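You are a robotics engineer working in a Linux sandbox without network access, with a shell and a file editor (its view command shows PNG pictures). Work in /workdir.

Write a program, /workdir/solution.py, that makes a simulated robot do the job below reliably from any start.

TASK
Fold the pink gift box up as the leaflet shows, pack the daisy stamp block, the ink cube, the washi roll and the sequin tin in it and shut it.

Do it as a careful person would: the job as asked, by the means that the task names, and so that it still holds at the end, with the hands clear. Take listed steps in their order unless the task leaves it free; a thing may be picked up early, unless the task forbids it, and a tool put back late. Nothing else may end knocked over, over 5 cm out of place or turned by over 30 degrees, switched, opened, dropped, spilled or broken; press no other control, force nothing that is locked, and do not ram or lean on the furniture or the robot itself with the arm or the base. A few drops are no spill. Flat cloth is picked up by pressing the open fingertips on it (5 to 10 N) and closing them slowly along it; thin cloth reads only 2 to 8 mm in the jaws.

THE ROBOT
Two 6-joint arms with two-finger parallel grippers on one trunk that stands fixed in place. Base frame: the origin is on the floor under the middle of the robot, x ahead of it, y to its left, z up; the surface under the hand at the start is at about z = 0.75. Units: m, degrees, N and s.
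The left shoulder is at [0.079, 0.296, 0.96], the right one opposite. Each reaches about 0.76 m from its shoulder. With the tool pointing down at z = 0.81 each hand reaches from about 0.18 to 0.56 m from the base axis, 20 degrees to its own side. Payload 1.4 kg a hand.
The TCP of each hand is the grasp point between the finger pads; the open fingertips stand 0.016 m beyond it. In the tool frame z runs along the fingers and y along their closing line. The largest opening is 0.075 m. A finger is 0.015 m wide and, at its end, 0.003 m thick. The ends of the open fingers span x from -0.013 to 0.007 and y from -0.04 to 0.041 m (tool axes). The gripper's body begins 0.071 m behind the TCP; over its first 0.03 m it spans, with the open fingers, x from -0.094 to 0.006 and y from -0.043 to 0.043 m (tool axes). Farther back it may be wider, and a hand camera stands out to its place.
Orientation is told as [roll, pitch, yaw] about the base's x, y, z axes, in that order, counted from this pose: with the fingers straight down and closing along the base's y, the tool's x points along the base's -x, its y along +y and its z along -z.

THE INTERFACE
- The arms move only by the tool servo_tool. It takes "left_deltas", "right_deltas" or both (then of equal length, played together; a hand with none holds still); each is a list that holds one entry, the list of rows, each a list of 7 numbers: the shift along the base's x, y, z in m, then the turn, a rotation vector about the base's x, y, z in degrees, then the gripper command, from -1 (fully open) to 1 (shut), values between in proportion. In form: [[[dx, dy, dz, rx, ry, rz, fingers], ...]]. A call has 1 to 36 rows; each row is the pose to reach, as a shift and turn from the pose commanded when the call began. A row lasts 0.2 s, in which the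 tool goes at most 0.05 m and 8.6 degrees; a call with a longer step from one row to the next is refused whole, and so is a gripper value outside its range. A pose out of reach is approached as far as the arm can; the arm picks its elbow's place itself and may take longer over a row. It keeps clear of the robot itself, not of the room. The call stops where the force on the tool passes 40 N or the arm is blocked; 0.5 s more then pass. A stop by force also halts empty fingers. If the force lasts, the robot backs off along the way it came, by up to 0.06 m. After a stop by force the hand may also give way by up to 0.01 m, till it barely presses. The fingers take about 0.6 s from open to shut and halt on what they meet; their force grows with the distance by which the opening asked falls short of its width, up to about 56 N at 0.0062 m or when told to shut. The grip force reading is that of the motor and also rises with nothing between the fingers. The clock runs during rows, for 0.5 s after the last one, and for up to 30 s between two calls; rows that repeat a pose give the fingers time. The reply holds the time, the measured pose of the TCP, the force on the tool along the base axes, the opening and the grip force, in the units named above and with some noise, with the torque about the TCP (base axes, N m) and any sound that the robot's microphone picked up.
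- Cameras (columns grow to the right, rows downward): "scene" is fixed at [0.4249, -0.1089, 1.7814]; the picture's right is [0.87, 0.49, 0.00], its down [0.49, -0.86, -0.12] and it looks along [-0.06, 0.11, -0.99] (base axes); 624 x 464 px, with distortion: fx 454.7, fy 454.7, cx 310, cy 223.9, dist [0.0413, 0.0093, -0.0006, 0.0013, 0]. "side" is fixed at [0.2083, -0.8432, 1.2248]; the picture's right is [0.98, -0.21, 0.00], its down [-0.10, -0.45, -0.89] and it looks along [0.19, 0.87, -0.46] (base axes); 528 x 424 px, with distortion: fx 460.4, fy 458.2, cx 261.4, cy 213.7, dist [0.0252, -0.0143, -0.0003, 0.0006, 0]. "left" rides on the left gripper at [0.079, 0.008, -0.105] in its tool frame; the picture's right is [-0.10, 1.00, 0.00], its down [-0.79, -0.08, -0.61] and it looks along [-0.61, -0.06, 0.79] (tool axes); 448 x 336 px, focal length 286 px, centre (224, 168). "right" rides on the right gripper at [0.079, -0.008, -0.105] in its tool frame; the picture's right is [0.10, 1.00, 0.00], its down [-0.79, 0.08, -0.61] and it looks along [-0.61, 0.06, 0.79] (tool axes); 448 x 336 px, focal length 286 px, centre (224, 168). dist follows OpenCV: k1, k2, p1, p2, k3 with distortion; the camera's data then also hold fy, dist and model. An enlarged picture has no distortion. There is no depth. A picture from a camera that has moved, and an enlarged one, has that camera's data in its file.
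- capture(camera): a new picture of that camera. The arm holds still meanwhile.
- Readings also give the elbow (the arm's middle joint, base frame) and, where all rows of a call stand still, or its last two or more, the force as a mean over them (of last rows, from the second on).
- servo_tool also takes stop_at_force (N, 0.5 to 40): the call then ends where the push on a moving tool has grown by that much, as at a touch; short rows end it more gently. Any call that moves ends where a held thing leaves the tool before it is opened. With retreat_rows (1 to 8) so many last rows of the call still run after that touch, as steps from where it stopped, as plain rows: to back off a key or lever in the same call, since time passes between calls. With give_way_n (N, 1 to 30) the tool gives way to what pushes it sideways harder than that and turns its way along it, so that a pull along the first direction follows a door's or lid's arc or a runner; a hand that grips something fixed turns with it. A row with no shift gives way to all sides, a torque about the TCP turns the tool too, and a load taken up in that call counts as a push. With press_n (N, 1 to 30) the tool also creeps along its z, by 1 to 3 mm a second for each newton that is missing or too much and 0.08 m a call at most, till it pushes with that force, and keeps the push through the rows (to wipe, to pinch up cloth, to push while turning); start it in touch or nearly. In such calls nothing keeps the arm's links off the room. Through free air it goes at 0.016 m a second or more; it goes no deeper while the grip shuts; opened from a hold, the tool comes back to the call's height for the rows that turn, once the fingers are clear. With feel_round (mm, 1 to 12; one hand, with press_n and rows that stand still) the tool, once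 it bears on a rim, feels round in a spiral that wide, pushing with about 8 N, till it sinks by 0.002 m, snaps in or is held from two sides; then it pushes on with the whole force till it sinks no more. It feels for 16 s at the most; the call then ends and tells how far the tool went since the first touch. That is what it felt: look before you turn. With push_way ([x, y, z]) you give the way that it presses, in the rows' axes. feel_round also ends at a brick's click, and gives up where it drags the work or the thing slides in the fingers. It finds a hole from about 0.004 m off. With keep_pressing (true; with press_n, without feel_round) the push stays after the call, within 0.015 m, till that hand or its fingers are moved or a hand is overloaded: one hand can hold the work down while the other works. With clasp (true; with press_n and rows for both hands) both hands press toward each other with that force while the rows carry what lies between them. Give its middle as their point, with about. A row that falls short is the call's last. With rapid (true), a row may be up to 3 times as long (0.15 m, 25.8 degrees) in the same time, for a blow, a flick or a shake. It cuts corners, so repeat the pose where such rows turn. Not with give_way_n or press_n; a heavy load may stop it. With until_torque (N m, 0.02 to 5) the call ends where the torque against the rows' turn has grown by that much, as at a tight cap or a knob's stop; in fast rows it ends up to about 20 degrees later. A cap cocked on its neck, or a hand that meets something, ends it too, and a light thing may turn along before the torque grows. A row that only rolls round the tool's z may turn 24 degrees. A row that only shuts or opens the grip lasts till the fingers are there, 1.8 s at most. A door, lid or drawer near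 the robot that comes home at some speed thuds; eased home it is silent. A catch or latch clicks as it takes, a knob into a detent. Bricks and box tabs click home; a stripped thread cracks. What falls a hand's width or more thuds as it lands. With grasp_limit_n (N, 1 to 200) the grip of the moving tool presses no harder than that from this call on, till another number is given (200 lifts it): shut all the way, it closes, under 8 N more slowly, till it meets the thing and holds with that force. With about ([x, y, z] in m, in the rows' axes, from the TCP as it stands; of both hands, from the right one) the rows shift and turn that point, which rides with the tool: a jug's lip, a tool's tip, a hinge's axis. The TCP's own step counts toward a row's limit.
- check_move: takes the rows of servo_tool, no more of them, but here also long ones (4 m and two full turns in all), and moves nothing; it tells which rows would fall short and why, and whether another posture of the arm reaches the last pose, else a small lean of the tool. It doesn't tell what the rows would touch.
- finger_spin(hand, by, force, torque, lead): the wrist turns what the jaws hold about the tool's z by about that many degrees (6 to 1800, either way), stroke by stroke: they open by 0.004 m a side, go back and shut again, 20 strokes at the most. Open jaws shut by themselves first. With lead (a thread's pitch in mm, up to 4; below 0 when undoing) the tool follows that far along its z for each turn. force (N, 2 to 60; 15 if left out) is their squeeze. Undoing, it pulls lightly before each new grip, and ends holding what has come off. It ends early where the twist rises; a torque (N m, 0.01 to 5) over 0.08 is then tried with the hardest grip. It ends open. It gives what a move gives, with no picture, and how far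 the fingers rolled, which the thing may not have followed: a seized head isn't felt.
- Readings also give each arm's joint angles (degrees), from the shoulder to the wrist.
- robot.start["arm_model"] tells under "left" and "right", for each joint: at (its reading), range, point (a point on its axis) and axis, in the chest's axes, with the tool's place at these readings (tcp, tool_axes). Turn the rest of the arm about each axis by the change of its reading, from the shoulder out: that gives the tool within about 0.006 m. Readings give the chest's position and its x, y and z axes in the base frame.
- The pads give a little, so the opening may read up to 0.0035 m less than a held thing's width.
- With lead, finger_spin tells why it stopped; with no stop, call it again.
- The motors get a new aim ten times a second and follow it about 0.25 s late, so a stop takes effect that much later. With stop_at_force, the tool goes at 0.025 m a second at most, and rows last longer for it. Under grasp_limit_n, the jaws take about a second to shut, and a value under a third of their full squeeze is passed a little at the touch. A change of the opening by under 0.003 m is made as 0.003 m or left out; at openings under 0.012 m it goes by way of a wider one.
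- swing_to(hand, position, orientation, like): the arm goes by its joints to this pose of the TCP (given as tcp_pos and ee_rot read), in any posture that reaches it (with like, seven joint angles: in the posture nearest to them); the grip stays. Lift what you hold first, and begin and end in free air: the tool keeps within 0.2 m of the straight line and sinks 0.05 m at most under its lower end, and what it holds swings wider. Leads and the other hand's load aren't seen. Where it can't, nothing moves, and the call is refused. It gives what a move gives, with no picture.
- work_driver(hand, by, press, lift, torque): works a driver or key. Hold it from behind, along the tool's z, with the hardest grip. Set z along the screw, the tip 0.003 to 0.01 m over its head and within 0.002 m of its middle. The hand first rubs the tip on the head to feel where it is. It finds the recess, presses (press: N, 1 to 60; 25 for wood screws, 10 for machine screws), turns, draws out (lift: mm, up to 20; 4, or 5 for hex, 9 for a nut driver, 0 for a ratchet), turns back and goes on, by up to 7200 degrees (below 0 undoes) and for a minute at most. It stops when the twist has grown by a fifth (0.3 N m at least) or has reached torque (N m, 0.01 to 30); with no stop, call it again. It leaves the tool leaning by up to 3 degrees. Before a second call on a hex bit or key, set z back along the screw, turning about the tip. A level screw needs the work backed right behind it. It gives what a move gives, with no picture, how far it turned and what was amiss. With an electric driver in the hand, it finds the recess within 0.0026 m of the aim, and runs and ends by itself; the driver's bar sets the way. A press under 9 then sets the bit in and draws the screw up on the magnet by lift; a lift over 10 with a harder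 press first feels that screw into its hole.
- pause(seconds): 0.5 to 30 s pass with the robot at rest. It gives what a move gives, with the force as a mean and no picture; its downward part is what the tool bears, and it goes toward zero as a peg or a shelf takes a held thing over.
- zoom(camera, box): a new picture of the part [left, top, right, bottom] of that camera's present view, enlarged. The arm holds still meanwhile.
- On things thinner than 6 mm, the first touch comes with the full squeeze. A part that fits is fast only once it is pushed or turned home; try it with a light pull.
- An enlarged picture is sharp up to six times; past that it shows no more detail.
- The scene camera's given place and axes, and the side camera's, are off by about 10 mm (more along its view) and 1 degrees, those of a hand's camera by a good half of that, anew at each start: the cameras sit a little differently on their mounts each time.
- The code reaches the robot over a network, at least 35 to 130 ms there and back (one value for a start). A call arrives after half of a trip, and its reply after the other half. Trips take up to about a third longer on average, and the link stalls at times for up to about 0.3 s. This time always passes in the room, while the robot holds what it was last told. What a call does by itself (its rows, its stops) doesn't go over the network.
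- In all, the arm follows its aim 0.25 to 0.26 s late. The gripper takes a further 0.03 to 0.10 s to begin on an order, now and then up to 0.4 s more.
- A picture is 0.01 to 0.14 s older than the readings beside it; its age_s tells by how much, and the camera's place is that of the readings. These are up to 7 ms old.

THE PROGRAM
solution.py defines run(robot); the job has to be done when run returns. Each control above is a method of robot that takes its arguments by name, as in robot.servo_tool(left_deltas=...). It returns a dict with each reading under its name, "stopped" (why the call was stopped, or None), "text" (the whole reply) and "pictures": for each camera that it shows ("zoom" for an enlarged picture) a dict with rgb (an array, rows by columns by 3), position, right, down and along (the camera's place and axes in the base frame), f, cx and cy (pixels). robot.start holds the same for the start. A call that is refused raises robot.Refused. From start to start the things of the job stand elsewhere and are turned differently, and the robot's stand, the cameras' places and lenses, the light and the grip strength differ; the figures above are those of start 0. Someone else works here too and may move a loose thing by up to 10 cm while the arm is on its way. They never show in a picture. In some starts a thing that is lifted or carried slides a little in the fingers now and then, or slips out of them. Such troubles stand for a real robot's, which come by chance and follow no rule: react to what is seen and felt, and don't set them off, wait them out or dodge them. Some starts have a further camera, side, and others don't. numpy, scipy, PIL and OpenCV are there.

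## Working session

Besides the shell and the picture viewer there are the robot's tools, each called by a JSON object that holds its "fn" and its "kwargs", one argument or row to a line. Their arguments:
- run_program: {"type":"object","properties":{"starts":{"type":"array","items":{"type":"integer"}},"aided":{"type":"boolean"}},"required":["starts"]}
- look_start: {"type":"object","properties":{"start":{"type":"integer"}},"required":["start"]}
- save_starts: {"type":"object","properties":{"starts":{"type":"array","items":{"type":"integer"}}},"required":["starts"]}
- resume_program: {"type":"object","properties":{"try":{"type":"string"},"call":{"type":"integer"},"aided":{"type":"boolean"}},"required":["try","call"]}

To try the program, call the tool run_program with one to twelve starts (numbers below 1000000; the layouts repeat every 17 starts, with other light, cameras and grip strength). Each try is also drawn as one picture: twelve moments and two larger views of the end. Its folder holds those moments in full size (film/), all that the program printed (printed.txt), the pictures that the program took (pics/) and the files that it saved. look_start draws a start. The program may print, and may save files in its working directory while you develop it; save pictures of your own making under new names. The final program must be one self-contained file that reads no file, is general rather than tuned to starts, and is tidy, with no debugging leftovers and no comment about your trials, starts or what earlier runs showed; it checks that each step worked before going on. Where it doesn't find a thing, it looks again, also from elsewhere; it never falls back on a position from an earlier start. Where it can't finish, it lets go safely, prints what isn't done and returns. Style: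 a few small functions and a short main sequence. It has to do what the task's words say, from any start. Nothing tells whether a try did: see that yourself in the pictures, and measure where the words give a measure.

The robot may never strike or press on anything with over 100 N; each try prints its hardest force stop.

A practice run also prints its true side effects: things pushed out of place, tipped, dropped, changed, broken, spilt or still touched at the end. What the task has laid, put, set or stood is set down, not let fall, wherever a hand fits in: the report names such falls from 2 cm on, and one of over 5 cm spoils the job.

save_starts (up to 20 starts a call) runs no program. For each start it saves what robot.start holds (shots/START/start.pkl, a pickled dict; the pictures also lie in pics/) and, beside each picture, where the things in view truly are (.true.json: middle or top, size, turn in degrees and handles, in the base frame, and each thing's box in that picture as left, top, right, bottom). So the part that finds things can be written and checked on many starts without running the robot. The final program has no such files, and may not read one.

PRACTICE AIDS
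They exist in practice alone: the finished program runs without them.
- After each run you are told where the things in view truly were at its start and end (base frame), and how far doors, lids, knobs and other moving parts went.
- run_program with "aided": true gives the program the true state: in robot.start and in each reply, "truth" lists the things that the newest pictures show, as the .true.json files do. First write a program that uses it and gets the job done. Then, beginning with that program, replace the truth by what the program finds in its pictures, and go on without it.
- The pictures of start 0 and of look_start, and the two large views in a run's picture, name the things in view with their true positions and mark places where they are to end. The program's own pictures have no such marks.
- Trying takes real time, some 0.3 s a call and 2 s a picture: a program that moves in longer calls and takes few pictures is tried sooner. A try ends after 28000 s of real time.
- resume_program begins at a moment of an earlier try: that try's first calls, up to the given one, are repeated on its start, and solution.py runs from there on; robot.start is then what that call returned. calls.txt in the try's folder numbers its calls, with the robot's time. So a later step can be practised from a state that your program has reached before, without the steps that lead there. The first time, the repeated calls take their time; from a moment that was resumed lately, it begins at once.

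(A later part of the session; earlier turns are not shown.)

View /workdir/v1.png

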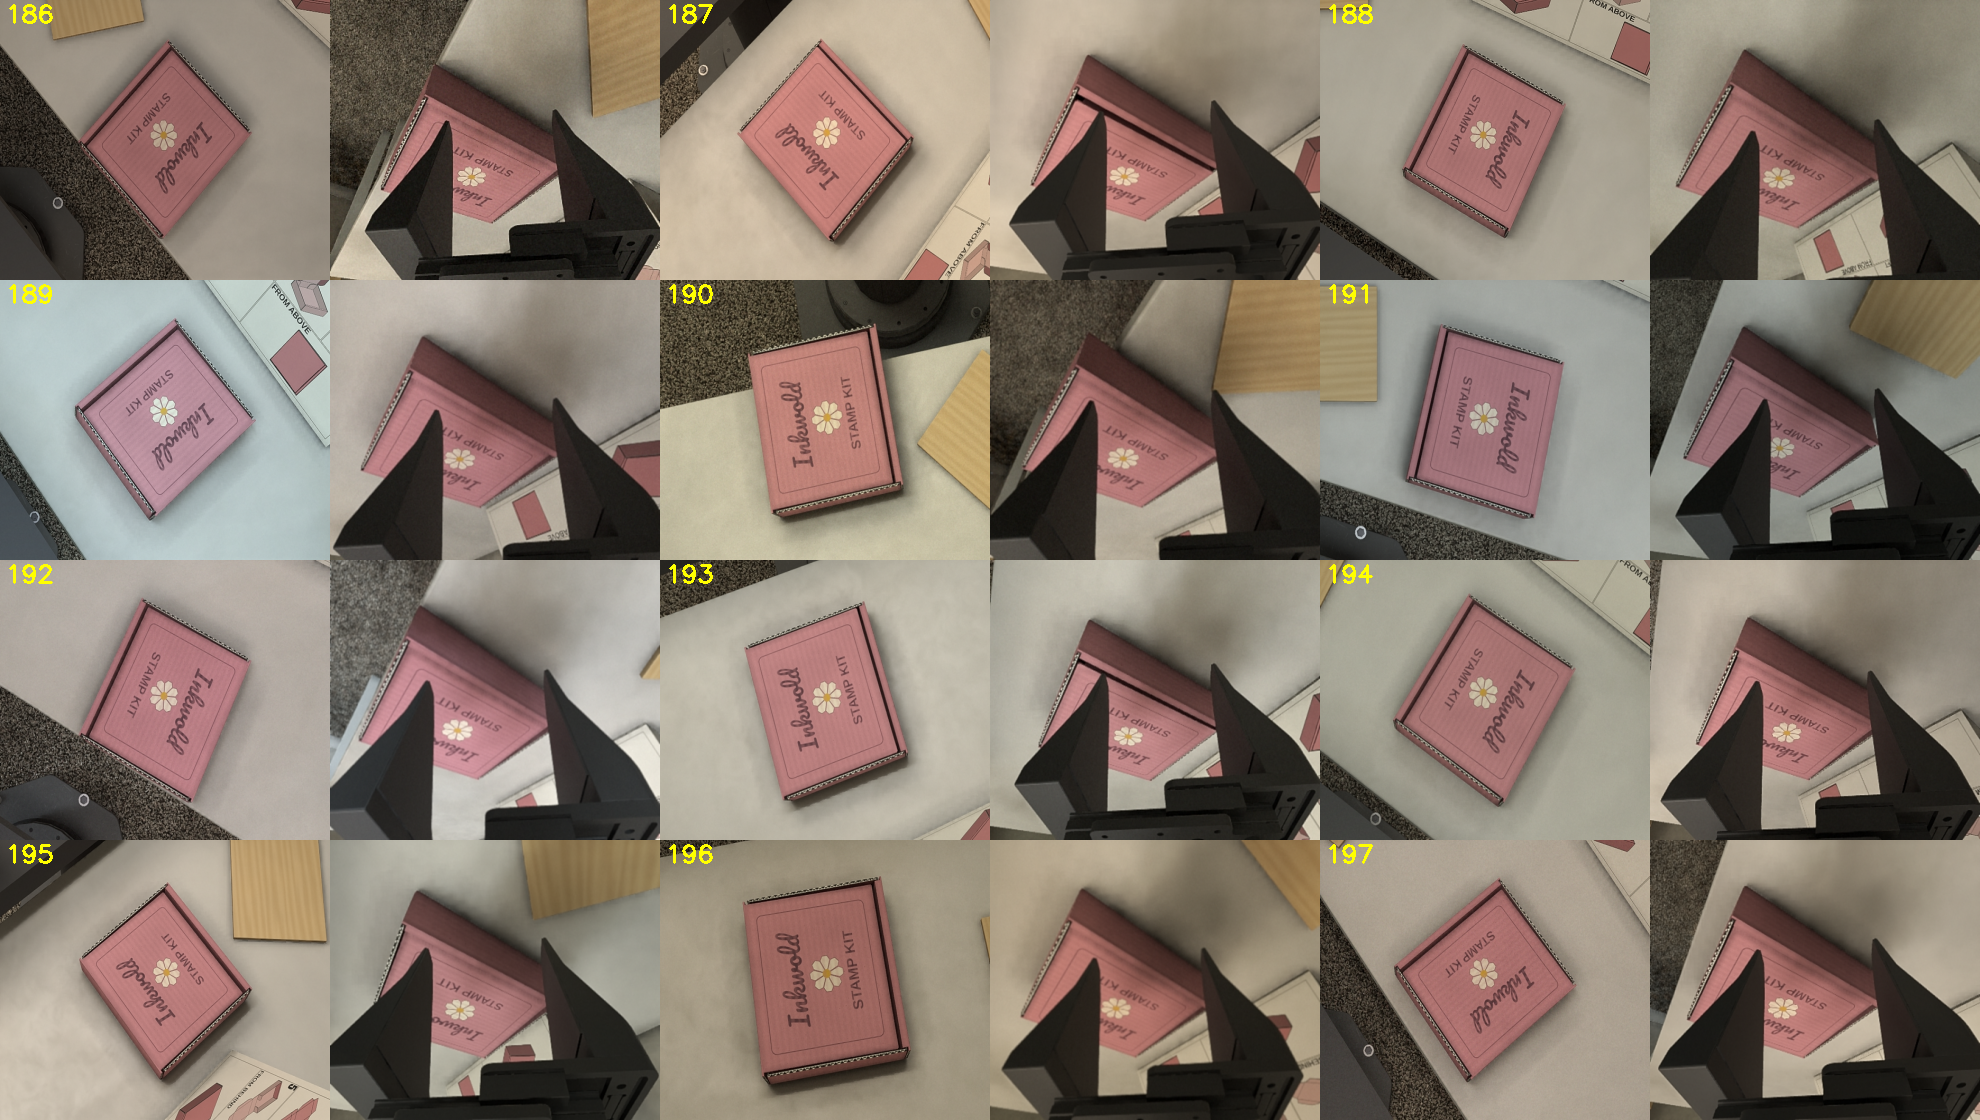

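{"fn": "run_program", "kwargs": {
  "starts": [198,199,200,201,202,203,204,205,206,207,208,209]
}}

```text
start 198: the program ran to its end; ended at 1856 s after 764 calls; force stops 0; side effects: none; picture: runs/143_start198/film.png
truly, at the start (base frame, m): pink gift box middle [0.488, -0.3, 0.751], turned 168.0 degrees; daisy stamp block middle [0.515, 0.005, 0.768], turned 150.0 degrees; pink gift box inside top [0.488, -0.302, 0.753], turned 168.0 degrees; ink cube middle [0.449, 0.05, 0.768], turned 140.0 degrees; washi roll middle [0.565, 0.08, 0.768], turned -34.0 degrees; sequin tin middle [0.499, 0.125, 0.767], turned 156.0 degrees; pink gift box right side middle [0.37, -0.276, 0.751], turned to 0.0 degrees (shut 90.0, open 0.0); pink gift box right front ear middle [0.392, -0.165, 0.751], turned to -0.0 degrees (shut 90.0, open 0.0); pink gift box right back ear middle [0.348, -0.384, 0.751], turned to 0.0 degrees (shut 90.0, open 0.0); pink gift box front wall middle [0.51, -0.191, 0.751], turned to -0.0 degrees (shut 90.0, open 0.0); pink gift box wall top middle [0.516, -0.165, 0.751], turned to -0.0 degrees (shut 90.0, open 0.0); pink gift box inner wall middle [0.521, -0.138, 0.751], turned to 0.0 degrees (shut 90.0, open 0.0); pink gift box back wall middle [0.466, -0.408, 0.751], turned to -0.0 degrees (shut 90.0, open 0.0); pink gift box right lid wing middle [0.335, -0.493, 0.751], turned to 0.0 degrees (shut 90.0, open 0.0); pink gift box left side middle [0.606, -0.324, 0.751], turned to 0.0 degrees (shut 90.0, open 0.0); pink gift box lid middle [0.444, -0.512, 0.751], turned to 0.0 degrees (shut 90.0, open 0.0)
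truly, at the end (base frame, m): pink gift box middle [0.404, -0.15, 0.751], turned -180.0 degrees; daisy stamp block middle [0.361, -0.18, 0.763], turned 90.0 degrees; pink gift box inside top [0.404, -0.152, 0.753], turned -180.0 degrees; ink cube middle [0.444, -0.182, 0.763], turned 121.0 degrees; washi roll middle [0.364, -0.119, 0.763], turned -94.0 degrees; sequin tin middle [0.444, -0.125, 0.762], turned 112.0 degrees; pink gift box right back ear middle [0.335, -0.234, 0.776], turned to 89.4 degrees (shut 90.0, open 0.0); pink gift box back wall middle [0.404, -0.238, 0.776], turned to 87.5 degrees (shut 90.0, open 0.0); pink gift box left back ear middle [0.474, -0.233, 0.776], turned to 89.4 degrees (shut 90.0, open 0.0); pink gift box right lid wing middle [0.313, -0.156, 0.777], turned to 93.3 degrees (shut 90.0, open 0.0); pink gift box right side middle [0.307, -0.151, 0.776], turned to 89.7 degrees (shut 90.0, open 0.0); pink gift box lid middle [0.404, -0.157, 0.796], turned to 94.8 degrees (shut 90.0, open 0.0)
truly, parts that move: pink gift box right side turns from 90 (shut) to 0 (open) degrees: 0 at the start, 0 to 143.5 on the way, 89.7 at the end; pink gift box right front ear turns from 90 (shut) to 0 (open) degrees: -0 at the start, -20.9 to 147.1 on the way, 89.6 at the end; pink gift box right back ear turns from 90 (shut) to 0 (open) degrees: 0 at the start, -20.9 to 151.7 on the way, 89.4 at the end; pink gift box front wall turns from 90 (shut) to 0 (open) degrees: -0 at the start, -0.1 to 90.8 on the way, 89.4 at the end; pink gift box wall top turns from 90 (shut) to 0 (open) degrees: -0 at the start, -0 to 98.3 on the way, 94.4 at the end; pink gift box inner wall turns from 90 (shut) to 0 (open) degrees: 0 at the start, 0 to 108.2 on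 the way, 84.7 at the end; pink gift box back wall turns from 90 (shut) to 0 (open) degrees: -0 at the start, -0.9 to 90.5 on the way, 87.5 at the end; pink gift box right lid wing turns from 90 (shut) to 0 (open) degrees: 0 at the start, 0 to 156.5 on the way, 93.3 at the end
The box is folded, packed and shut.

start 199: the program ran to its end; ended at 1658 s after 668 calls; force stops 0; side effects: none; picture: runs/143_start199/film.png
truly, at the start (base frame, m): pink gift box middle [0.429, -0.187, 0.751], turned -170.0 degrees; daisy stamp block middle [0.428, 0.106, 0.768], turned 84.0 degrees; pink gift box inside top [0.429, -0.189, 0.753], turned -170.0 degrees; ink cube middle [0.442, 0.184, 0.768], turned 74.0 degrees; washi roll middle [0.517, 0.09, 0.768], turned -100.0 degrees; sequin tin middle [0.531, 0.169, 0.767], turned 90.0 degrees; pink gift box right front ear middle [0.291, -0.097, 0.751], turned to -0.0 degrees (shut 90.0, open 0.0); pink gift box right side middle [0.31, -0.208, 0.751], turned to 0.0 degrees (shut 90.0, open 0.0); pink gift box front wall middle [0.41, -0.078, 0.751], turned to -0.0 degrees (shut 90.0, open 0.0); pink gift box wall top middle [0.405, -0.051, 0.751], turned to -0.0 degrees (shut 90.0, open 0.0); pink gift box inner wall middle [0.401, -0.024, 0.751], turned to 0.0 degrees (shut 90.0, open 0.0); pink gift box right back ear middle [0.33, -0.316, 0.751], turned to 0.0 degrees (shut 90.0, open 0.0); pink gift box back wall middle [0.448, -0.296, 0.751], turned to -0.0 degrees (shut 90.0, open 0.0); pink gift box left front ear middle [0.528, -0.055, 0.751], turned to -0.0 degrees (shut 90.0, open 0.0); pink gift box left side middle [0.548, -0.166, 0.751], turned to 0.0 degrees (shut 90.0, open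 0.0); pink gift box right lid wing middle [0.358, -0.422, 0.751], turned to 0.0 degrees (shut 90.0, open 0.0)
truly, at the end (base frame, m): pink gift box middle [0.396, -0.134, 0.751], turned -179.0 degrees; daisy stamp block middle [0.358, -0.167, 0.763], turned 16.0 degrees; pink gift box inside top [0.396, -0.136, 0.753], turned -179.0 degrees; ink cube middle [0.44, -0.159, 0.763], turned 17.0 degrees; washi roll middle [0.358, -0.104, 0.763], turned -149.0 degrees; sequin tin middle [0.438, -0.108, 0.762], turned 61.0 degrees; pink gift box right back ear middle [0.329, -0.22, 0.776], turned to 89.4 degrees (shut 90.0, open 0.0); pink gift box back wall middle [0.398, -0.222, 0.776], turned to 87.5 degrees (shut 90.0, open 0.0); pink gift box left back ear middle [0.468, -0.216, 0.775], turned to 89.4 degrees (shut 90.0, open 0.0); pink gift box right lid wing middle [0.305, -0.141, 0.777], turned to 90.9 degrees (shut 90.0, open 0.0); pink gift box right side middle [0.3, -0.137, 0.776], turned to 89.6 degrees (shut 90.0, open 0.0); pink gift box lid middle [0.396, -0.141, 0.796], turned to 94.8 degrees (shut 90.0, open 0.0)
truly, parts that move: pink gift box right front ear turns from 90 (shut) to 0 (open) degrees: -0 at the start, -25.9 to 150.2 on the way, 89.6 at the end; pink gift box right side turns from 90 (shut) to 0 (open) degrees: 0 at the start, 0 to 145.4 on the way, 89.6 at the end; pink gift box front wall turns from 90 (shut) to 0 (open) degrees: -0 at the start, -0.1 to 90.9 on the way, 89.4 at the end; pink gift box wall top turns from 90 (shut) to 0 (open) degrees: -0 at the start, -0 to 98.4 on the way, 93 at the end; pink gift box inner wall turns from 90 (shut) to 0 (open) degrees: 0 at the start, -1.2 to 111 on the way, 86.2 at the end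; pink gift box right back ear turns from 90 (shut) to 0 (open) degrees: 0 at the start, -25.9 to 148 on the way, 89.4 at the end; pink gift box back wall turns from 90 (shut) to 0 (open) degrees: -0 at the start, -0.2 to 90.5 on the way, 87.5 at the end; pink gift box left front ear turns from 90 (shut) to 0 (open) degrees: -0 at the start, -17.8 to 148.4 on the way, 89.6 at the end
The box is folded, packed and shut.

start 200: the program ran to its end; ended at 1478 s after 633 calls; force stops 0; side effects: none; picture: runs/143_start200/film.png
truly, at the start (base frame, m): pink gift box middle [0.449, -0.085, 0.751], turned 168.0 degrees; daisy stamp block middle [0.365, 0.349, 0.768], turned -26.0 degrees; pink gift box inside top [0.448, -0.086, 0.753], turned 168.0 degrees; ink cube middle [0.434, 0.309, 0.768], turned -36.0 degrees; washi roll middle [0.32, 0.272, 0.768], turned 150.0 degrees; sequin tin middle [0.389, 0.231, 0.767], turned -20.0 degrees; pink gift box right side middle [0.331, -0.059, 0.751], turned to 0.0 degrees (shut 90.0, open 0.0); pink gift box right front ear middle [0.355, 0.05, 0.751], turned to -0.0 degrees (shut 90.0, open 0.0); order board middle [0.377, 0.29, 0.754], turned -30.0 degrees; pink gift box right back ear middle [0.308, -0.167, 0.751], turned to 0.0 degrees (shut 90.0, open 0.0); pink gift box front wall middle [0.472, 0.023, 0.751], turned to -0.0 degrees (shut 90.0, open 0.0); pink gift box wall top middle [0.478, 0.05, 0.751], turned to -0.0 degrees (shut 90.0, open 0.0); pink gift box inner wall middle [0.484, 0.077, 0.751], turned to -0.0 degrees (shut 90.0, open 0.0); pink gift box back wall middle [0.425, -0.193, 0.751], turned to -0.0 degrees (shut 90.0, open 0.0); pink gift box right lid wing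 middle [0.294, -0.276, 0.751], turned to 0.0 degrees (shut 90.0, open 0.0); pink gift box left side middle [0.567, -0.11, 0.751], turned to 0.0 degrees (shut 90.0, open 0.0)
truly, at the end (base frame, m): pink gift box middle [0.381, -0.151, 0.751], turned 178.0 degrees; daisy stamp block middle [0.339, -0.182, 0.763], turned -76.0 degrees; pink gift box inside top [0.381, -0.153, 0.753], turned 178.0 degrees; ink cube middle [0.42, -0.181, 0.763], turned -75.0 degrees; washi roll middle [0.343, -0.121, 0.763], turned 74.0 degrees; sequin tin middle [0.422, -0.126, 0.762], turned -62.0 degrees; order board middle [0.378, 0.29, 0.754], turned -30.0 degrees; pink gift box right back ear middle [0.309, -0.232, 0.776], turned to 89.4 degrees (shut 90.0, open 0.0); pink gift box back wall middle [0.379, -0.238, 0.776], turned to 87.6 degrees (shut 90.0, open 0.0); pink gift box left back ear middle [0.448, -0.236, 0.776], turned to 89.4 degrees (shut 90.0, open 0.0); pink gift box right lid wing middle [0.29, -0.153, 0.777], turned to 92.3 degrees (shut 90.0, open 0.0); pink gift box right side middle [0.284, -0.148, 0.776], turned to 89.6 degrees (shut 90.0, open 0.0); pink gift box lid middle [0.381, -0.158, 0.796], turned to 94.7 degrees (shut 90.0, open 0.0)
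truly, parts that move: pink gift box right side turns from 90 (shut) to 0 (open) degrees: 0 at the start, 0 to 145.8 on the way, 89.6 at the end; pink gift box right front ear turns from 90 (shut) to 0 (open) degrees: -0 at the start, -27.2 to 147.4 on the way, 89.6 at the end; pink gift box right back ear turns from 90 (shut) to 0 (open) degrees: 0 at the start, -27.2 to 153.2 on the way, 89.4 at the end; pink gift box front wall turns from 90 (shut) to 0 (open) degrees: -0 at the start, -0.1 to 91.5 on the way, 89.4 at the end; pink gift box wall top turns from 90 (shut) to 0 (open) degrees: -0 at the start, -0 to 95.1 on the way, 91.9 at the end; pink gift box inner wall turns from 90 (shut) to 0 (open) degrees: -0 at the start, -0 to 111.2 on the way, 87.3 at the end; pink gift box back wall turns from 90 (shut) to 0 (open) degrees: -0 at the start, -0.4 to 90.5 on the way, 87.6 at the end; pink gift box right lid wing turns from 90 (shut) to 0 (open) degrees: 0 at the start, 0 to 154.8 on the way, 92.3 at the end
The box is folded, packed and shut.

start 201: the program ran to its end; ended at 1601 s after 677 calls; force stops 0; side effects: none; picture: runs/143_start201/film.png
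truly, at the start (base frame, m): pink gift box middle [0.51, -0.159, 0.751], turned 166.0 degrees; daisy stamp block middle [0.635, 0.144, 0.768], turned -128.0 degrees; pink gift box inside top [0.509, -0.16, 0.753], turned 166.0 degrees; ink cube middle [0.581, 0.085, 0.768], turned -138.0 degrees; washi roll middle [0.568, 0.205, 0.768], turned 48.0 degrees; sequin tin middle [0.514, 0.145, 0.767], turned -122.0 degrees; pink gift box right side middle [0.393, -0.129, 0.751], turned to 0.0 degrees (shut 90.0, open 0.0); pink gift box right back ear middle [0.366, -0.236, 0.751], turned to 0.0 degrees (shut 90.0, open 0.0); pink gift box back wall middle [0.483, -0.266, 0.751], turned to -0.0 degrees (shut 90.0, open 0.0); pink gift box right front ear middle [0.421, -0.02, 0.751], turned to -0.0 degrees (shut 90.0, open 0.0); pink gift box right lid wing middle [0.349, -0.344, 0.751], turned to 0.0 degrees (shut 90.0, open 0.0); pink gift box lid middle [0.457, -0.368, 0.751], turned to 0.0 degrees (shut 90.0, open 0.0); pink gift box front wall middle [0.537, -0.051, 0.751], turned to -0.0 degrees (shut 90.0, open 0.0); pink gift box wall top middle [0.544, -0.025, 0.751], turned to -0.0 degrees (shut 90.0, open 0.0); pink gift box inner wall middle [0.55, 0.001, 0.751], turned to 0.0 degrees (shut 90.0, open 0.0); pink gift box left side middle [0.627, -0.188, 0.751], turned to 0.0 degrees (shut 90.0, open 0.0)
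truly, at the end (base frame, m): pink gift box middle [0.396, -0.142, 0.751], turned -179.0 degrees; daisy stamp block middle [0.353, -0.179, 0.763], turned -180.0 degrees; pink gift box inside top [0.396, -0.143, 0.753], turned -179.0 degrees; ink cube middle [0.433, -0.171, 0.763], turned -151.0 degrees; washi roll middle [0.354, -0.118, 0.763], turned -17.0 degrees; sequin tin middle [0.433, -0.12, 0.762], turned 178.0 degrees; pink gift box right back ear middle [0.327, -0.226, 0.776], turned to 89.4 degrees (shut 90.0, open 0.0); pink gift box back wall middle [0.397, -0.229, 0.776], turned to 87.5 degrees (shut 90.0, open 0.0); pink gift box left back ear middle [0.466, -0.224, 0.775], turned to 89.4 degrees (shut 90.0, open 0.0); pink gift box right lid wing middle [0.304, -0.147, 0.777], turned to 91.9 degrees (shut 90.0, open 0.0); pink gift box right side middle [0.299, -0.143, 0.776], turned to 89.8 degrees (shut 90.0, open 0.0)
truly, parts that move: pink gift box right side turns from 90 (shut) to 0 (open) degrees: 0 at the start, 0 to 145.7 on the way, 89.8 at the end; pink gift box right back ear turns from 90 (shut) to 0 (open) degrees: 0 at the start, -26.7 to 148.5 on the way, 89.4 at the end; pink gift box back wall turns from 90 (shut) to 0 (open) degrees: -0 at the start, -0.4 to 90.5 on the way, 87.5 at the end; pink gift box right front ear turns from 90 (shut) to 0 (open) degrees: -0 at the start, -26.7 to 149.5 on the way, 89.6 at the end; pink gift box right lid wing turns from 90 (shut) to 0 (open) degrees: 0 at the start, 0 to 154.3 on the way, 91.9 at the end; pink gift box lid turns from 90 (shut) to 0 (open) degrees: 0 at the start, -0.6 to 94.8 on the way, 94.8 at the end; pink gift box front wall turns from 90 (shut) to 0 (open) degrees: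 -0 at the start, -0.1 to 90.8 on the way, 89.4 at the end; pink gift box wall top turns from 90 (shut) to 0 (open) degrees: -0 at the start, -0 to 98.5 on the way, 94.7 at the end
The box is folded, packed and shut.

start 202: the program ran to its end; ended at 1556 s after 673 calls; force stops 0; side effects: none; picture: runs/143_start202/film.png
truly, at the start (base frame, m): pink gift box middle [0.419, -0.158, 0.751], turned 166.0 degrees; daisy stamp block middle [0.421, 0.173, 0.768], turned -105.0 degrees; pink gift box inside top [0.419, -0.16, 0.753], turned 166.0 degrees; ink cube middle [0.396, 0.097, 0.768], turned -115.0 degrees; washi roll middle [0.336, 0.201, 0.768], turned 71.0 degrees; sequin tin middle [0.311, 0.125, 0.767], turned -99.0 degrees; pink gift box right side middle [0.302, -0.129, 0.751], turned to 0.0 degrees (shut 90.0, open 0.0); order board middle [0.366, 0.149, 0.754], turned -109.0 degrees; pink gift box right front ear middle [0.33, -0.019, 0.751], turned to -0.0 degrees (shut 90.0, open 0.0); pink gift box front wall middle [0.446, -0.05, 0.751], turned to -0.0 degrees (shut 90.0, open 0.0); pink gift box wall top middle [0.453, -0.024, 0.751], turned to -0.0 degrees (shut 90.0, open 0.0); pink gift box right back ear middle [0.276, -0.235, 0.751], turned to 0.0 degrees (shut 90.0, open 0.0); pink gift box inner wall middle [0.46, 0.002, 0.751], turned to 0.0 degrees (shut 90.0, open 0.0); pink gift box back wall middle [0.392, -0.265, 0.751], turned to -0.0 degrees (shut 90.0, open 0.0); pink gift box left side middle [0.536, -0.187, 0.751], turned to 0.0 degrees (shut 90.0, open 0.0); pink gift box left front ear middle [0.564, -0.078, 0.751], turned to -0.0 degrees (shut 90.0, open 0.0)
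truly, at the end (base frame, m): pink gift box middle [0.382, -0.139, 0.751], turned -178.0 degrees; daisy stamp block middle [0.344, -0.171, 0.763], turned -178.0 degrees; pink gift box inside top [0.382, -0.141, 0.753], turned -178.0 degrees; ink cube middle [0.424, -0.169, 0.763], turned -163.0 degrees; washi roll middle [0.342, -0.113, 0.763], turned 10.0 degrees; sequin tin middle [0.423, -0.11, 0.762], turned -124.0 degrees; pink gift box right back ear middle [0.315, -0.225, 0.776], turned to 89.4 degrees (shut 90.0, open 0.0); pink gift box back wall middle [0.385, -0.227, 0.776], turned to 87.6 degrees (shut 90.0, open 0.0); pink gift box left back ear middle [0.455, -0.22, 0.776], turned to 89.4 degrees (shut 90.0, open 0.0); pink gift box right lid wing middle [0.291, -0.147, 0.777], turned to 92.4 degrees (shut 90.0, open 0.0); pink gift box right side middle [0.285, -0.143, 0.776], turned to 89.6 degrees (shut 90.0, open 0.0)
truly, parts that move: pink gift box right side turns from 90 (shut) to 0 (open) degrees: 0 at the start, 0 to 146.6 on the way, 89.6 at the end; pink gift box right front ear turns from 90 (shut) to 0 (open) degrees: -0 at the start, -27.9 to 148 on the way, 89.6 at the end; pink gift box front wall turns from 90 (shut) to 0 (open) degrees: -0 at the start, -0.1 to 90.8 on the way, 89.4 at the end; pink gift box wall top turns from 90 (shut) to 0 (open) degrees: -0 at the start, -0 to 98.4 on the way, 93.5 at the end; pink gift box right back ear turns from 90 (shut) to 0 (open) degrees: 0 at the start, -27.9 to 154.2 on the way, 89.4 at the end; pink gift box inner wall turns from 90 (shut) to 0 (open) degrees: 0 at the start, -0.1 to 108.3 on the way, 85.7 at the end; pink gift box back wall turns from 90 (shut) to 0 (open) degrees: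 -0 at the start, -0.9 to 90.5 on the way, 87.6 at the end; pink gift box left side turns from 90 (shut) to 0 (open) degrees: 0 at the start, 0 to 141.5 on the way, 89.6 at the end
The box is folded, packed and shut.

start 203: the program ran to its end; ended at 1896 s after 773 calls; force stops 0; side effects: none; picture: runs/143_start203/film.png
truly, at the start (base frame, m): pink gift box middle [0.498, -0.231, 0.751], turned 172.0 degrees; daisy stamp block middle [0.487, 0.063, 0.768], turned 151.0 degrees; pink gift box inside top [0.497, -0.232, 0.753], turned 172.0 degrees; ink cube middle [0.42, 0.106, 0.768], turned 141.0 degrees; washi roll middle [0.536, 0.139, 0.768], turned -33.0 degrees; sequin tin middle [0.468, 0.182, 0.767], turned 157.0 degrees; pink gift box right side middle [0.378, -0.215, 0.751], turned to 0.0 degrees (shut 90.0, open 0.0); pink gift box right back ear middle [0.364, -0.324, 0.751], turned to 0.0 degrees (shut 90.0, open 0.0); pink gift box right front ear middle [0.393, -0.104, 0.751], turned to -0.0 degrees (shut 90.0, open 0.0); pink gift box back wall middle [0.483, -0.341, 0.751], turned to -0.0 degrees (shut 90.0, open 0.0); pink gift box front wall middle [0.512, -0.121, 0.751], turned to -0.0 degrees (shut 90.0, open 0.0); pink gift box wall top middle [0.516, -0.094, 0.751], turned to -0.0 degrees (shut 90.0, open 0.0); pink gift box right lid wing middle [0.359, -0.434, 0.751], turned to 0.0 degrees (shut 90.0, open 0.0); pink gift box inner wall middle [0.519, -0.067, 0.751], turned to 0.0 degrees (shut 90.0, open 0.0); pink gift box lid middle [0.469, -0.445, 0.751], turned to 0.0 degrees (shut 90.0, open 0.0); pink gift box left side middle [0.617, -0.247, 0.751], turned to 0.0 degrees (shut 90.0, open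 0.0)
truly, at the end (base frame, m): pink gift box middle [0.402, -0.141, 0.751], turned -180.0 degrees; daisy stamp block middle [0.362, -0.174, 0.763], turned 106.0 degrees; pink gift box inside top [0.402, -0.143, 0.753], turned -180.0 degrees; ink cube middle [0.442, -0.17, 0.763], turned 106.0 degrees; washi roll middle [0.362, -0.111, 0.763], turned -74.0 degrees; sequin tin middle [0.442, -0.115, 0.762], turned 105.0 degrees; pink gift box right back ear middle [0.333, -0.225, 0.776], turned to 89.4 degrees (shut 90.0, open 0.0); pink gift box back wall middle [0.402, -0.229, 0.776], turned to 87.5 degrees (shut 90.0, open 0.0); pink gift box left back ear middle [0.472, -0.224, 0.776], turned to 89.4 degrees (shut 90.0, open 0.0); pink gift box right lid wing middle [0.312, -0.147, 0.778], turned to 94.9 degrees (shut 90.0, open 0.0); pink gift box right side middle [0.305, -0.142, 0.776], turned to 89.6 degrees (shut 90.0, open 0.0)
truly, parts that move: pink gift box right side turns from 90 (shut) to 0 (open) degrees: 0 at the start, 0 to 143.7 on the way, 89.6 at the end; pink gift box right back ear turns from 90 (shut) to 0 (open) degrees: 0 at the start, -21.5 to 148.2 on the way, 89.4 at the end; pink gift box right front ear turns from 90 (shut) to 0 (open) degrees: -0 at the start, -21.5 to 148.5 on the way, 89.6 at the end; pink gift box back wall turns from 90 (shut) to 0 (open) degrees: -0 at the start, -0.3 to 90.5 on the way, 87.5 at the end; pink gift box front wall turns from 90 (shut) to 0 (open) degrees: -0 at the start, -0.1 to 90.8 on the way, 89.4 at the end; pink gift box wall top turns from 90 (shut) to 0 (open) degrees: -0 at the start, -0 to 98.4 on the way, 91 at the end; pink gift box right lid wing turns from 90 (shut) to 0 (open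) degrees: 0 at the start, 0 to 159.1 on the way, 94.9 at the end; pink gift box inner wall turns from 90 (shut) to 0 (open) degrees: 0 at the start, -1 to 110 on the way, 88.2 at the end
The box is folded, packed and shut.

start 204: the program ran to its end; ended at 1575 s after 665 calls; force stops 0; side effects: none; picture: runs/143_start204/film.png
truly, at the start (base frame, m): pink gift box middle [0.388, -0.09, 0.751], turned 160.0 degrees; daisy stamp block middle [0.505, 0.271, 0.768], turned -105.0 degrees; pink gift box inside top [0.387, -0.091, 0.753], turned 160.0 degrees; ink cube middle [0.478, 0.195, 0.768], turned -115.0 degrees; washi roll middle [0.42, 0.301, 0.768], turned 71.0 degrees; sequin tin middle [0.393, 0.225, 0.767], turned -99.0 degrees; pink gift box right side middle [0.275, -0.047, 0.751], turned to 0.0 degrees (shut 90.0, open 0.0); pink gift box right front ear middle [0.314, 0.058, 0.751], turned to -0.0 degrees (shut 90.0, open 0.0); pink gift box right back ear middle [0.236, -0.151, 0.751], turned to 0.0 degrees (shut 90.0, open 0.0); order board middle [0.449, 0.248, 0.754], turned -109.0 degrees; pink gift box front wall middle [0.426, 0.014, 0.751], turned to -0.0 degrees (shut 90.0, open 0.0); pink gift box back wall middle [0.349, -0.193, 0.751], turned to -0.0 degrees (shut 90.0, open 0.0); pink gift box wall top middle [0.436, 0.04, 0.751], turned to -0.0 degrees (shut 90.0, open 0.0); pink gift box inner wall middle [0.445, 0.065, 0.751], turned to 0.0 degrees (shut 90.0, open 0.0); pink gift box right lid wing middle [0.207, -0.257, 0.751], turned to 0.0 degrees (shut 90.0, open 0.0); pink gift box left side middle [0.501, -0.132, 0.751], turned to 0.0 degrees (shut 90.0, open 0.0)
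truly, at the end (base frame, m): pink gift box middle [0.389, -0.142, 0.751], turned -180.0 degrees; daisy stamp block middle [0.346, -0.175, 0.763], turned -180.0 degrees; pink gift box inside top [0.389, -0.144, 0.753], turned -180.0 degrees; ink cube middle [0.428, -0.172, 0.763], turned -165.0 degrees; washi roll middle [0.347, -0.113, 0.763], turned -3.0 degrees; sequin tin middle [0.427, -0.118, 0.762], turned -141.0 degrees; pink gift box right back ear middle [0.32, -0.226, 0.776], turned to 89.4 degrees (shut 90.0, open 0.0); pink gift box back wall middle [0.39, -0.23, 0.776], turned to 87.8 degrees (shut 90.0, open 0.0); order board middle [0.452, 0.251, 0.754], turned -111.0 degrees; pink gift box left back ear middle [0.459, -0.225, 0.776], turned to 89.4 degrees (shut 90.0, open 0.0); pink gift box right lid wing middle [0.299, -0.147, 0.778], turned to 96.2 degrees (shut 90.0, open 0.0); pink gift box right side middle [0.293, -0.142, 0.776], turned to 89.6 degrees (shut 90.0, open 0.0); pink gift box lid middle [0.389, -0.149, 0.796], turned to 94.5 degrees (shut 90.0, open 0.0)
truly, parts that move: pink gift box right side turns from 90 (shut) to 0 (open) degrees: 0 at the start, 0 to 145.9 on the way, 89.6 at the end; pink gift box right front ear turns from 90 (shut) to 0 (open) degrees: -0 at the start, -27.5 to 151.6 on the way, 89.6 at the end; pink gift box right back ear turns from 90 (shut) to 0 (open) degrees: 0 at the start, -27.5 to 148.9 on the way, 89.4 at the end; pink gift box front wall turns from 90 (shut) to 0 (open) degrees: -0 at the start, -0.1 to 90.7 on the way, 89.4 at the end; pink gift box back wall turns from 90 (shut) to 0 (open) degrees: -0 at the start, -0.6 to 90.5 on the way, 87.8 at the end; pink gift box wall top turns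 from 90 (shut) to 0 (open) degrees: -0 at the start, -0 to 98.4 on the way, 91.3 at the end; pink gift box inner wall turns from 90 (shut) to 0 (open) degrees: 0 at the start, 0 to 108.6 on the way, 87.8 at the end; pink gift box right lid wing turns from 90 (shut) to 0 (open) degrees: 0 at the start, 0 to 161.3 on the way, 96.2 at the end
The box is folded, packed and shut.

start 205: the program ran to its end; ended at 1694 s after 724 calls; force stops 0; side effects: none; picture: runs/143_start205/film.png
truly, at the start (base frame, m): pink gift box middle [0.393, -0.133, 0.751], turned -165.0 degrees; daisy stamp block middle [0.547, 0.223, 0.768], turned -144.0 degrees; pink gift box inside top [0.393, -0.135, 0.753], turned -165.0 degrees; ink cube middle [0.478, 0.181, 0.768], turned -154.0 degrees; washi roll middle [0.5, 0.299, 0.768], turned 32.0 degrees; sequin tin middle [0.431, 0.257, 0.767], turned -138.0 degrees; pink gift box right side middle [0.276, -0.164, 0.751], turned to 0.0 degrees (shut 90.0, open 0.0); pink gift box right front ear middle [0.247, -0.055, 0.751], turned to -0.0 degrees (shut 90.0, open 0.0); pink gift box front wall middle [0.364, -0.026, 0.751], turned to -0.0 degrees (shut 90.0, open 0.0); pink gift box wall top middle [0.357, 0.0, 0.751], turned to -0.0 degrees (shut 90.0, open 0.0); pink gift box inner wall middle [0.35, 0.026, 0.751], turned to 0.0 degrees (shut 90.0, open 0.0); pink gift box right back ear middle [0.304, -0.271, 0.751], turned to 0.0 degrees (shut 90.0, open 0.0); pink gift box back wall middle [0.421, -0.24, 0.751], turned to -0.0 degrees (shut 90.0, open 0.0); pink gift box left side middle [0.509, -0.102, 0.751], turned to 0.0 degrees (shut 90.0, open 0.0); pink gift box left front ear middle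 [0.48, 0.006, 0.751], turned to -0.0 degrees (shut 90.0, open 0.0); pink gift box left back ear middle [0.537, -0.209, 0.751], turned to 0.0 degrees (shut 90.0, open 0.0)
truly, at the end (base frame, m): pink gift box middle [0.393, -0.145, 0.751], turned -178.0 degrees; daisy stamp block middle [0.355, -0.18, 0.763], turned -177.0 degrees; pink gift box inside top [0.393, -0.147, 0.753], turned -178.0 degrees; ink cube middle [0.434, -0.175, 0.763], turned -147.0 degrees; washi roll middle [0.353, -0.121, 0.763], turned -40.0 degrees; sequin tin middle [0.432, -0.12, 0.762], turned 169.0 degrees; pink gift box right back ear middle [0.326, -0.231, 0.776], turned to 89.4 degrees (shut 90.0, open 0.0); pink gift box back wall middle [0.396, -0.233, 0.776], turned to 87.6 degrees (shut 90.0, open 0.0); pink gift box left back ear middle [0.465, -0.226, 0.776], turned to 89.4 degrees (shut 90.0, open 0.0); pink gift box right lid wing middle [0.302, -0.153, 0.777], turned to 93.0 degrees (shut 90.0, open 0.0); pink gift box right side middle [0.296, -0.148, 0.776], turned to 89.6 degrees (shut 90.0, open 0.0); order board middle [0.489, 0.239, 0.754], turned -149.0 degrees; pink gift box lid middle [0.393, -0.152, 0.796], turned to 94.7 degrees (shut 90.0, open 0.0)
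truly, parts that move: pink gift box right side turns from 90 (shut) to 0 (open) degrees: 0 at the start, 0 to 145 on the way, 89.6 at the end; pink gift box right front ear turns from 90 (shut) to 0 (open) degrees: -0 at the start, -24.9 to 150.9 on the way, 89.6 at the end; pink gift box front wall turns from 90 (shut) to 0 (open) degrees: -0 at the start, -0.1 to 90.7 on the way, 89.4 at the end; pink gift box wall top turns from 90 (shut) to 0 (open) degrees: -0 at the start, -0 to 98.5 on the way, 91.8 at the end; pink gift box inner wall turns from 90 (shut) to 0 (open) degrees: 0 at the start, 0 to 109.1 on the way, 87.3 at the end; pink gift box right back ear turns from 90 (shut) to 0 (open) degrees: 0 at the start, -24.9 to 149.7 on the way, 89.4 at the end; pink gift box back wall turns from 90 (shut) to 0 (open) degrees: -0 at the start, -0.4 to 90.5 on the way, 87.6 at the end; pink gift box left side turns from 90 (shut) to 0 (open) degrees: 0 at the start, 0 to 144.3 on the way, 89.7 at the end
The box is folded, packed and shut.

start 206: the program ran to its end; ended at 1703 s after 714 calls; force stops 0; side effects: none; picture: runs/143_start206/film.png
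truly, at the start (base frame, m): pink gift box middle [0.389, -0.09, 0.751], turned 149.0 degrees; daisy stamp block middle [0.49, 0.223, 0.768], turned -167.0 degrees; pink gift box inside top [0.388, -0.092, 0.753], turned 149.0 degrees; ink cube middle [0.411, 0.211, 0.768], turned -177.0 degrees; washi roll middle [0.476, 0.312, 0.768], turned 9.0 degrees; sequin tin middle [0.397, 0.3, 0.767], turned -161.0 degrees; order board middle [0.443, 0.262, 0.754], turned -171.0 degrees; pink gift box right side middle [0.286, -0.028, 0.751], turned to 0.0 degrees (shut 90.0, open 0.0); pink gift box right back ear middle [0.229, -0.122, 0.751], turned to 0.0 degrees (shut 90.0, open 0.0); pink gift box back wall middle [0.331, -0.185, 0.751], turned to -0.0 degrees (shut 90.0, open 0.0); pink gift box right front ear middle [0.345, 0.068, 0.751], turned to -0.0 degrees (shut 90.0, open 0.0); pink gift box right lid wing middle [0.18, -0.22, 0.751], turned to 0.0 degrees (shut 90.0, open 0.0); pink gift box front wall middle [0.447, 0.004, 0.751], turned to -0.0 degrees (shut 90.0, open 0.0); pink gift box lid middle [0.276, -0.275, 0.751], turned to -0.0 degrees (shut 90.0, open 0.0); pink gift box wall top middle [0.461, 0.028, 0.751], turned to -0.0 degrees (shut 90.0, open 0.0); pink gift box left side middle [0.492, -0.153, 0.751], turned to 0.0 degrees (shut 90.0, open 0.0)
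truly, at the end (base frame, m): pink gift box middle [0.402, -0.137, 0.751], turned -178.0 degrees; daisy stamp block middle [0.359, -0.171, 0.763], turned 108.0 degrees; pink gift box inside top [0.402, -0.138, 0.753], turned -178.0 degrees; ink cube middle [0.44, -0.164, 0.763], turned 106.0 degrees; washi roll middle [0.359, -0.109, 0.763], turned -78.0 degrees; sequin tin middle [0.439, -0.111, 0.762], turned 149.0 degrees; pink gift box right back ear middle [0.335, -0.222, 0.776], turned to 89.4 degrees (shut 90.0, open 0.0); pink gift box back wall middle [0.405, -0.224, 0.776], turned to 87.5 degrees (shut 90.0, open 0.0); order board middle [0.444, 0.263, 0.754], turned -171.0 degrees; pink gift box left back ear middle [0.474, -0.218, 0.775], turned to 89.4 degrees (shut 90.0, open 0.0); pink gift box right lid wing middle [0.311, -0.144, 0.777], turned to 92.7 degrees (shut 90.0, open 0.0); pink gift box right side middle [0.306, -0.139, 0.776], turned to 89.7 degrees (shut 90.0, open 0.0)
truly, parts that move: pink gift box right side turns from 90 (shut) to 0 (open) degrees: 0 at the start, 0 to 141.2 on the way, 89.7 at the end; pink gift box right back ear turns from 90 (shut) to 0 (open) degrees: 0 at the start, -14 to 150.2 on the way, 89.4 at the end; pink gift box back wall turns from 90 (shut) to 0 (open) degrees: -0 at the start, -0.4 to 90.5 on the way, 87.5 at the end; pink gift box right front ear turns from 90 (shut) to 0 (open) degrees: -0 at the start, -14.1 to 150.1 on the way, 89.6 at the end; pink gift box right lid wing turns from 90 (shut) to 0 (open) degrees: 0 at the start, 0 to 155.6 on the way, 92.7 at the end; pink gift box front wall turns from 90 (shut) to 0 (open) degrees: -0 at the start, -0.1 to 91.2 on the way, 89.4 at the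 end; pink gift box lid turns from 90 (shut) to 0 (open) degrees: -0 at the start, -0.6 to 94.8 on the way, 94.8 at the end; pink gift box wall top turns from 90 (shut) to 0 (open) degrees: -0 at the start, -0 to 97.6 on the way, 93.6 at the end
The box is folded, packed and shut.

start 207: the program ran to its end; ended at 1853 s after 761 calls; force stops 0; side effects: none; picture: runs/143_start207/film.png
truly, at the start (base frame, m): pink gift box middle [0.552, -0.21, 0.751], turned 159.0 degrees; daisy stamp block middle [0.492, 0.154, 0.768], turned -45.0 degrees; pink gift box inside top [0.551, -0.212, 0.753], turned 159.0 degrees; ink cube middle [0.544, 0.093, 0.768], turned -55.0 degrees; washi roll middle [0.424, 0.095, 0.768], turned 131.0 degrees; sequin tin middle [0.476, 0.034, 0.767], turned -39.0 degrees; pink gift box right back ear middle [0.4, -0.27, 0.751], turned to 0.0 degrees (shut 90.0, open 0.0); pink gift box right side middle [0.439, -0.167, 0.751], turned to 0.0 degrees (shut 90.0, open 0.0); pink gift box right lid wing middle [0.37, -0.375, 0.751], turned to 0.0 degrees (shut 90.0, open 0.0); pink gift box back wall middle [0.512, -0.313, 0.751], turned to -0.0 degrees (shut 90.0, open 0.0); pink gift box right front ear middle [0.479, -0.062, 0.751], turned to -0.0 degrees (shut 90.0, open 0.0); pink gift box lid middle [0.475, -0.412, 0.751], turned to 0.0 degrees (shut 90.0, open 0.0); pink gift box front wall middle [0.591, -0.106, 0.751], turned to -0.0 degrees (shut 90.0, open 0.0); pink gift box wall top middle [0.601, -0.081, 0.751], turned to -0.0 degrees (shut 90.0, open 0.0); pink gift box lid flap middle [0.439, -0.506, 0.751], turned to 0.0 degrees (shut 90.0, open 0.0); pink gift box inner wall middle [0.611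, -0.056, 0.751], turned to 0.0 degrees (shut 90.0, open 0.0)
truly, at the end (base frame, m): pink gift box middle [0.428, -0.132, 0.751], turned -179.0 degrees; daisy stamp block middle [0.386, -0.171, 0.763], turned -88.0 degrees; pink gift box inside top [0.428, -0.134, 0.753], turned -179.0 degrees; ink cube middle [0.466, -0.162, 0.763], turned -59.0 degrees; washi roll middle [0.388, -0.113, 0.763], turned 78.0 degrees; sequin tin middle [0.466, -0.106, 0.762], turned -73.0 degrees; pink gift box right back ear middle [0.36, -0.218, 0.776], turned to 89.4 degrees (shut 90.0, open 0.0); pink gift box back wall middle [0.43, -0.22, 0.776], turned to 87.5 degrees (shut 90.0, open 0.0); pink gift box right lid wing middle [0.338, -0.139, 0.778], turned to 94.1 degrees (shut 90.0, open 0.0); pink gift box left back ear middle [0.499, -0.214, 0.775], turned to 89.4 degrees (shut 90.0, open 0.0); pink gift box right side middle [0.331, -0.135, 0.776], turned to 89.7 degrees (shut 90.0, open 0.0)
truly, parts that move: pink gift box right back ear turns from 90 (shut) to 0 (open) degrees: 0 at the start, -23.1 to 149.4 on the way, 89.4 at the end; pink gift box right side turns from 90 (shut) to 0 (open) degrees: 0 at the start, 0 to 144.3 on the way, 89.7 at the end; pink gift box right lid wing turns from 90 (shut) to 0 (open) degrees: 0 at the start, 0 to 157.9 on the way, 94.1 at the end; pink gift box back wall turns from 90 (shut) to 0 (open) degrees: -0 at the start, -0.6 to 90.5 on the way, 87.5 at the end; pink gift box right front ear turns from 90 (shut) to 0 (open) degrees: -0 at the start, -23.1 to 148.6 on the way, 89.6 at the end; pink gift box lid turns from 90 (shut) to 0 (open) degrees: 0 at the start, -0.6 to 94.8 on the way, 94.8 at the end; pink gift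 box front wall turns from 90 (shut) to 0 (open) degrees: -0 at the start, -0.1 to 90.7 on the way, 89.4 at the end; pink gift box wall top turns from 90 (shut) to 0 (open) degrees: -0 at the start, -0 to 98 on the way, 93.4 at the end
The box is folded, packed and shut.

start 208: the program ran to its end; ended at 1881 s after 797 calls; force stops 1, the hardest at 40 N; side effects: none; picture: runs/143_start208/film.png
truly, at the start (base frame, m): pink gift box middle [0.431, -0.19, 0.751], turned 141.0 degrees; daisy stamp block middle [0.361, 0.151, 0.768], turned 20.0 degrees; pink gift box inside top [0.43, -0.191, 0.753], turned 141.0 degrees; ink cube middle [0.438, 0.173, 0.768], turned 10.0 degrees; washi roll middle [0.386, 0.065, 0.768], turned -164.0 degrees; sequin tin middle [0.463, 0.087, 0.767], turned 26.0 degrees; order board middle [0.412, 0.119, 0.754], turned 16.0 degrees; pink gift box right side middle [0.338, -0.113, 0.751], turned to 0.0 degrees (shut 90.0, open 0.0); pink gift box right front ear middle [0.41, -0.026, 0.751], turned to -0.0 degrees (shut 90.0, open 0.0); pink gift box right back ear middle [0.268, -0.198, 0.751], turned to 0.0 degrees (shut 90.0, open 0.0); pink gift box right lid wing middle [0.206, -0.289, 0.751], turned to 0.0 degrees (shut 90.0, open 0.0); pink gift box back wall middle [0.361, -0.275, 0.751], turned to -0.0 degrees (shut 90.0, open 0.0); pink gift box front wall middle [0.502, -0.104, 0.751], turned to -0.0 degrees (shut 90.0, open 0.0); pink gift box inner wall middle [0.536, -0.062, 0.751], turned to -0.0 degrees (shut 90.0, open 0.0); pink gift box wall top middle [0.519, -0.083, 0.751], turned to -0.0 degrees (shut 90.0, open 0.0); pink gift box lid middle [0.294, -0.357, 0.751], turned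 to -0.0 degrees (shut 90.0, open 0.0)
truly, at the end (base frame, m): pink gift box middle [0.388, -0.148, 0.751], turned -179.0 degrees; daisy stamp block middle [0.346, -0.182, 0.763], turned 1.0 degrees; pink gift box inside top [0.388, -0.15, 0.753], turned -179.0 degrees; ink cube middle [0.43, -0.181, 0.763], turned -59.0 degrees; washi roll middle [0.347, -0.125, 0.763], turned 145.0 degrees; sequin tin middle [0.427, -0.122, 0.762], turned -9.0 degrees; pink gift box right back ear middle [0.319, -0.232, 0.776], turned to 89.4 degrees (shut 90.0, open 0.0); pink gift box back wall middle [0.389, -0.236, 0.776], turned to 87.5 degrees (shut 90.0, open 0.0); pink gift box left back ear middle [0.458, -0.231, 0.775], turned to 89.4 degrees (shut 90.0, open 0.0); pink gift box right lid wing middle [0.297, -0.154, 0.777], turned to 93.8 degrees (shut 90.0, open 0.0)
truly, parts that move: pink gift box right side turns from 90 (shut) to 0 (open) degrees: 0 at the start, 0 to 141.3 on the way, 89.6 at the end; pink gift box right front ear turns from 90 (shut) to 0 (open) degrees: -0 at the start, -14.2 to 145.9 on the way, 89.6 at the end; pink gift box right back ear turns from 90 (shut) to 0 (open) degrees: 0 at the start, -14.2 to 151.4 on the way, 89.4 at the end; pink gift box right lid wing turns from 90 (shut) to 0 (open) degrees: 0 at the start, 0 to 157.3 on the way, 93.8 at the end; pink gift box back wall turns from 90 (shut) to 0 (open) degrees: -0 at the start, -0.2 to 90.5 on the way, 87.5 at the end; pink gift box front wall turns from 90 (shut) to 0 (open) degrees: -0 at the start, -0.1 to 90.9 on the way, 89.4 at the end; pink gift box inner wall turns from 90 (shut) to 0 (open) degrees: -0 at the start, -0.1 to 109.3 on the way, 88.5 at the end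; pink gift box wall top turns from 90 (shut) to 0 (open) degrees: -0 at the start, -0 to 98.4 on the way, 90.6 at the end
The box is folded, packed and shut.

start 209: the program ran to its end; ended at 1797 s after 755 calls; force stops 0; side effects: none; picture: runs/143_start209/film.png
truly, at the start (base frame, m): pink gift box middle [0.486, -0.206, 0.751], turned 171.0 degrees; daisy stamp block middle [0.509, 0.186, 0.768], turned 39.0 degrees; pink gift box inside top [0.486, -0.208, 0.753], turned 171.0 degrees; ink cube middle [0.574, 0.232, 0.768], turned 29.0 degrees; washi roll middle [0.561, 0.113, 0.768], turned -145.0 degrees; sequin tin middle [0.626, 0.159, 0.767], turned 45.0 degrees; pink gift box right side middle [0.367, -0.188, 0.751], turned to 0.0 degrees (shut 90.0, open 0.0); pink gift box right front ear middle [0.384, -0.077, 0.751], turned to -0.0 degrees (shut 90.0, open 0.0); pink gift box right back ear middle [0.351, -0.297, 0.751], turned to 0.0 degrees (shut 90.0, open 0.0); pink gift box front wall middle [0.503, -0.097, 0.751], turned to -0.0 degrees (shut 90.0, open 0.0); pink gift box wall top middle [0.507, -0.07, 0.751], turned to -0.0 degrees (shut 90.0, open 0.0); pink gift box inner wall middle [0.511, -0.043, 0.751], turned to 0.0 degrees (shut 90.0, open 0.0); order board middle [0.568, 0.172, 0.754], turned 35.0 degrees; pink gift box back wall middle [0.47, -0.316, 0.751], turned to -0.0 degrees (shut 90.0, open 0.0); pink gift box right lid wing middle [0.344, -0.407, 0.751], turned to 0.0 degrees (shut 90.0, open 0.0); pink gift box left side middle [0.605, -0.224, 0.751], turned to 0.0 degrees (shut 90.0, open 0.0)
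truly, at the end (base frame, m): pink gift box middle [0.409, -0.143, 0.751], turned -179.0 degrees; daisy stamp block middle [0.368, -0.179, 0.763], turned 17.0 degrees; pink gift box inside top [0.409, -0.144, 0.753], turned -179.0 degrees; ink cube middle [0.459, -0.186, 0.763], turned 17.0 degrees; washi roll middle [0.368, -0.119, 0.763], turned 158.0 degrees; sequin tin middle [0.45, -0.119, 0.762], turned 11.0 degrees; pink gift box right back ear middle [0.341, -0.228, 0.776], turned to 89.4 degrees (shut 90.0, open 0.0); pink gift box back wall middle [0.41, -0.23, 0.776], turned to 87.8 degrees (shut 90.0, open 0.0); pink gift box left back ear middle [0.48, -0.225, 0.776], turned to 89.4 degrees (shut 90.0, open 0.0); pink gift box right lid wing middle [0.318, -0.149, 0.778], turned to 94.8 degrees (shut 90.0, open 0.0); pink gift box right side middle [0.312, -0.145, 0.776], turned to 89.6 degrees (shut 90.0, open 0.0)
truly, parts that move: pink gift box right side turns from 90 (shut) to 0 (open) degrees: 0 at the start, 0 to 145.6 on the way, 89.6 at the end; pink gift box right front ear turns from 90 (shut) to 0 (open) degrees: -0 at the start, -26.7 to 151.8 on the way, 89.6 at the end; pink gift box right back ear turns from 90 (shut) to 0 (open) degrees: 0 at the start, -26.7 to 151.5 on the way, 89.4 at the end; pink gift box front wall turns from 90 (shut) to 0 (open) degrees: -0 at the start, -0.1 to 90.6 on the way, 89.4 at the end; pink gift box wall top turns from 90 (shut) to 0 (open) degrees: -0 at the start, -0 to 98.3 on the way, 91.2 at the end; pink gift box inner wall turns from 90 (shut) to 0 (open) degrees: 0 at the start, 0 to 108.8 on the way, 87.9 at the end; pink gift box back wall turns from 90 (shut) to 0 (open) degrees: -0 at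 the start, -0.3 to 90.5 on the way, 87.8 at the end; pink gift box right lid wing turns from 90 (shut) to 0 (open) degrees: 0 at the start, 0 to 158.8 on the way, 94.8 at the end
The box is folded, packed and shut.
```

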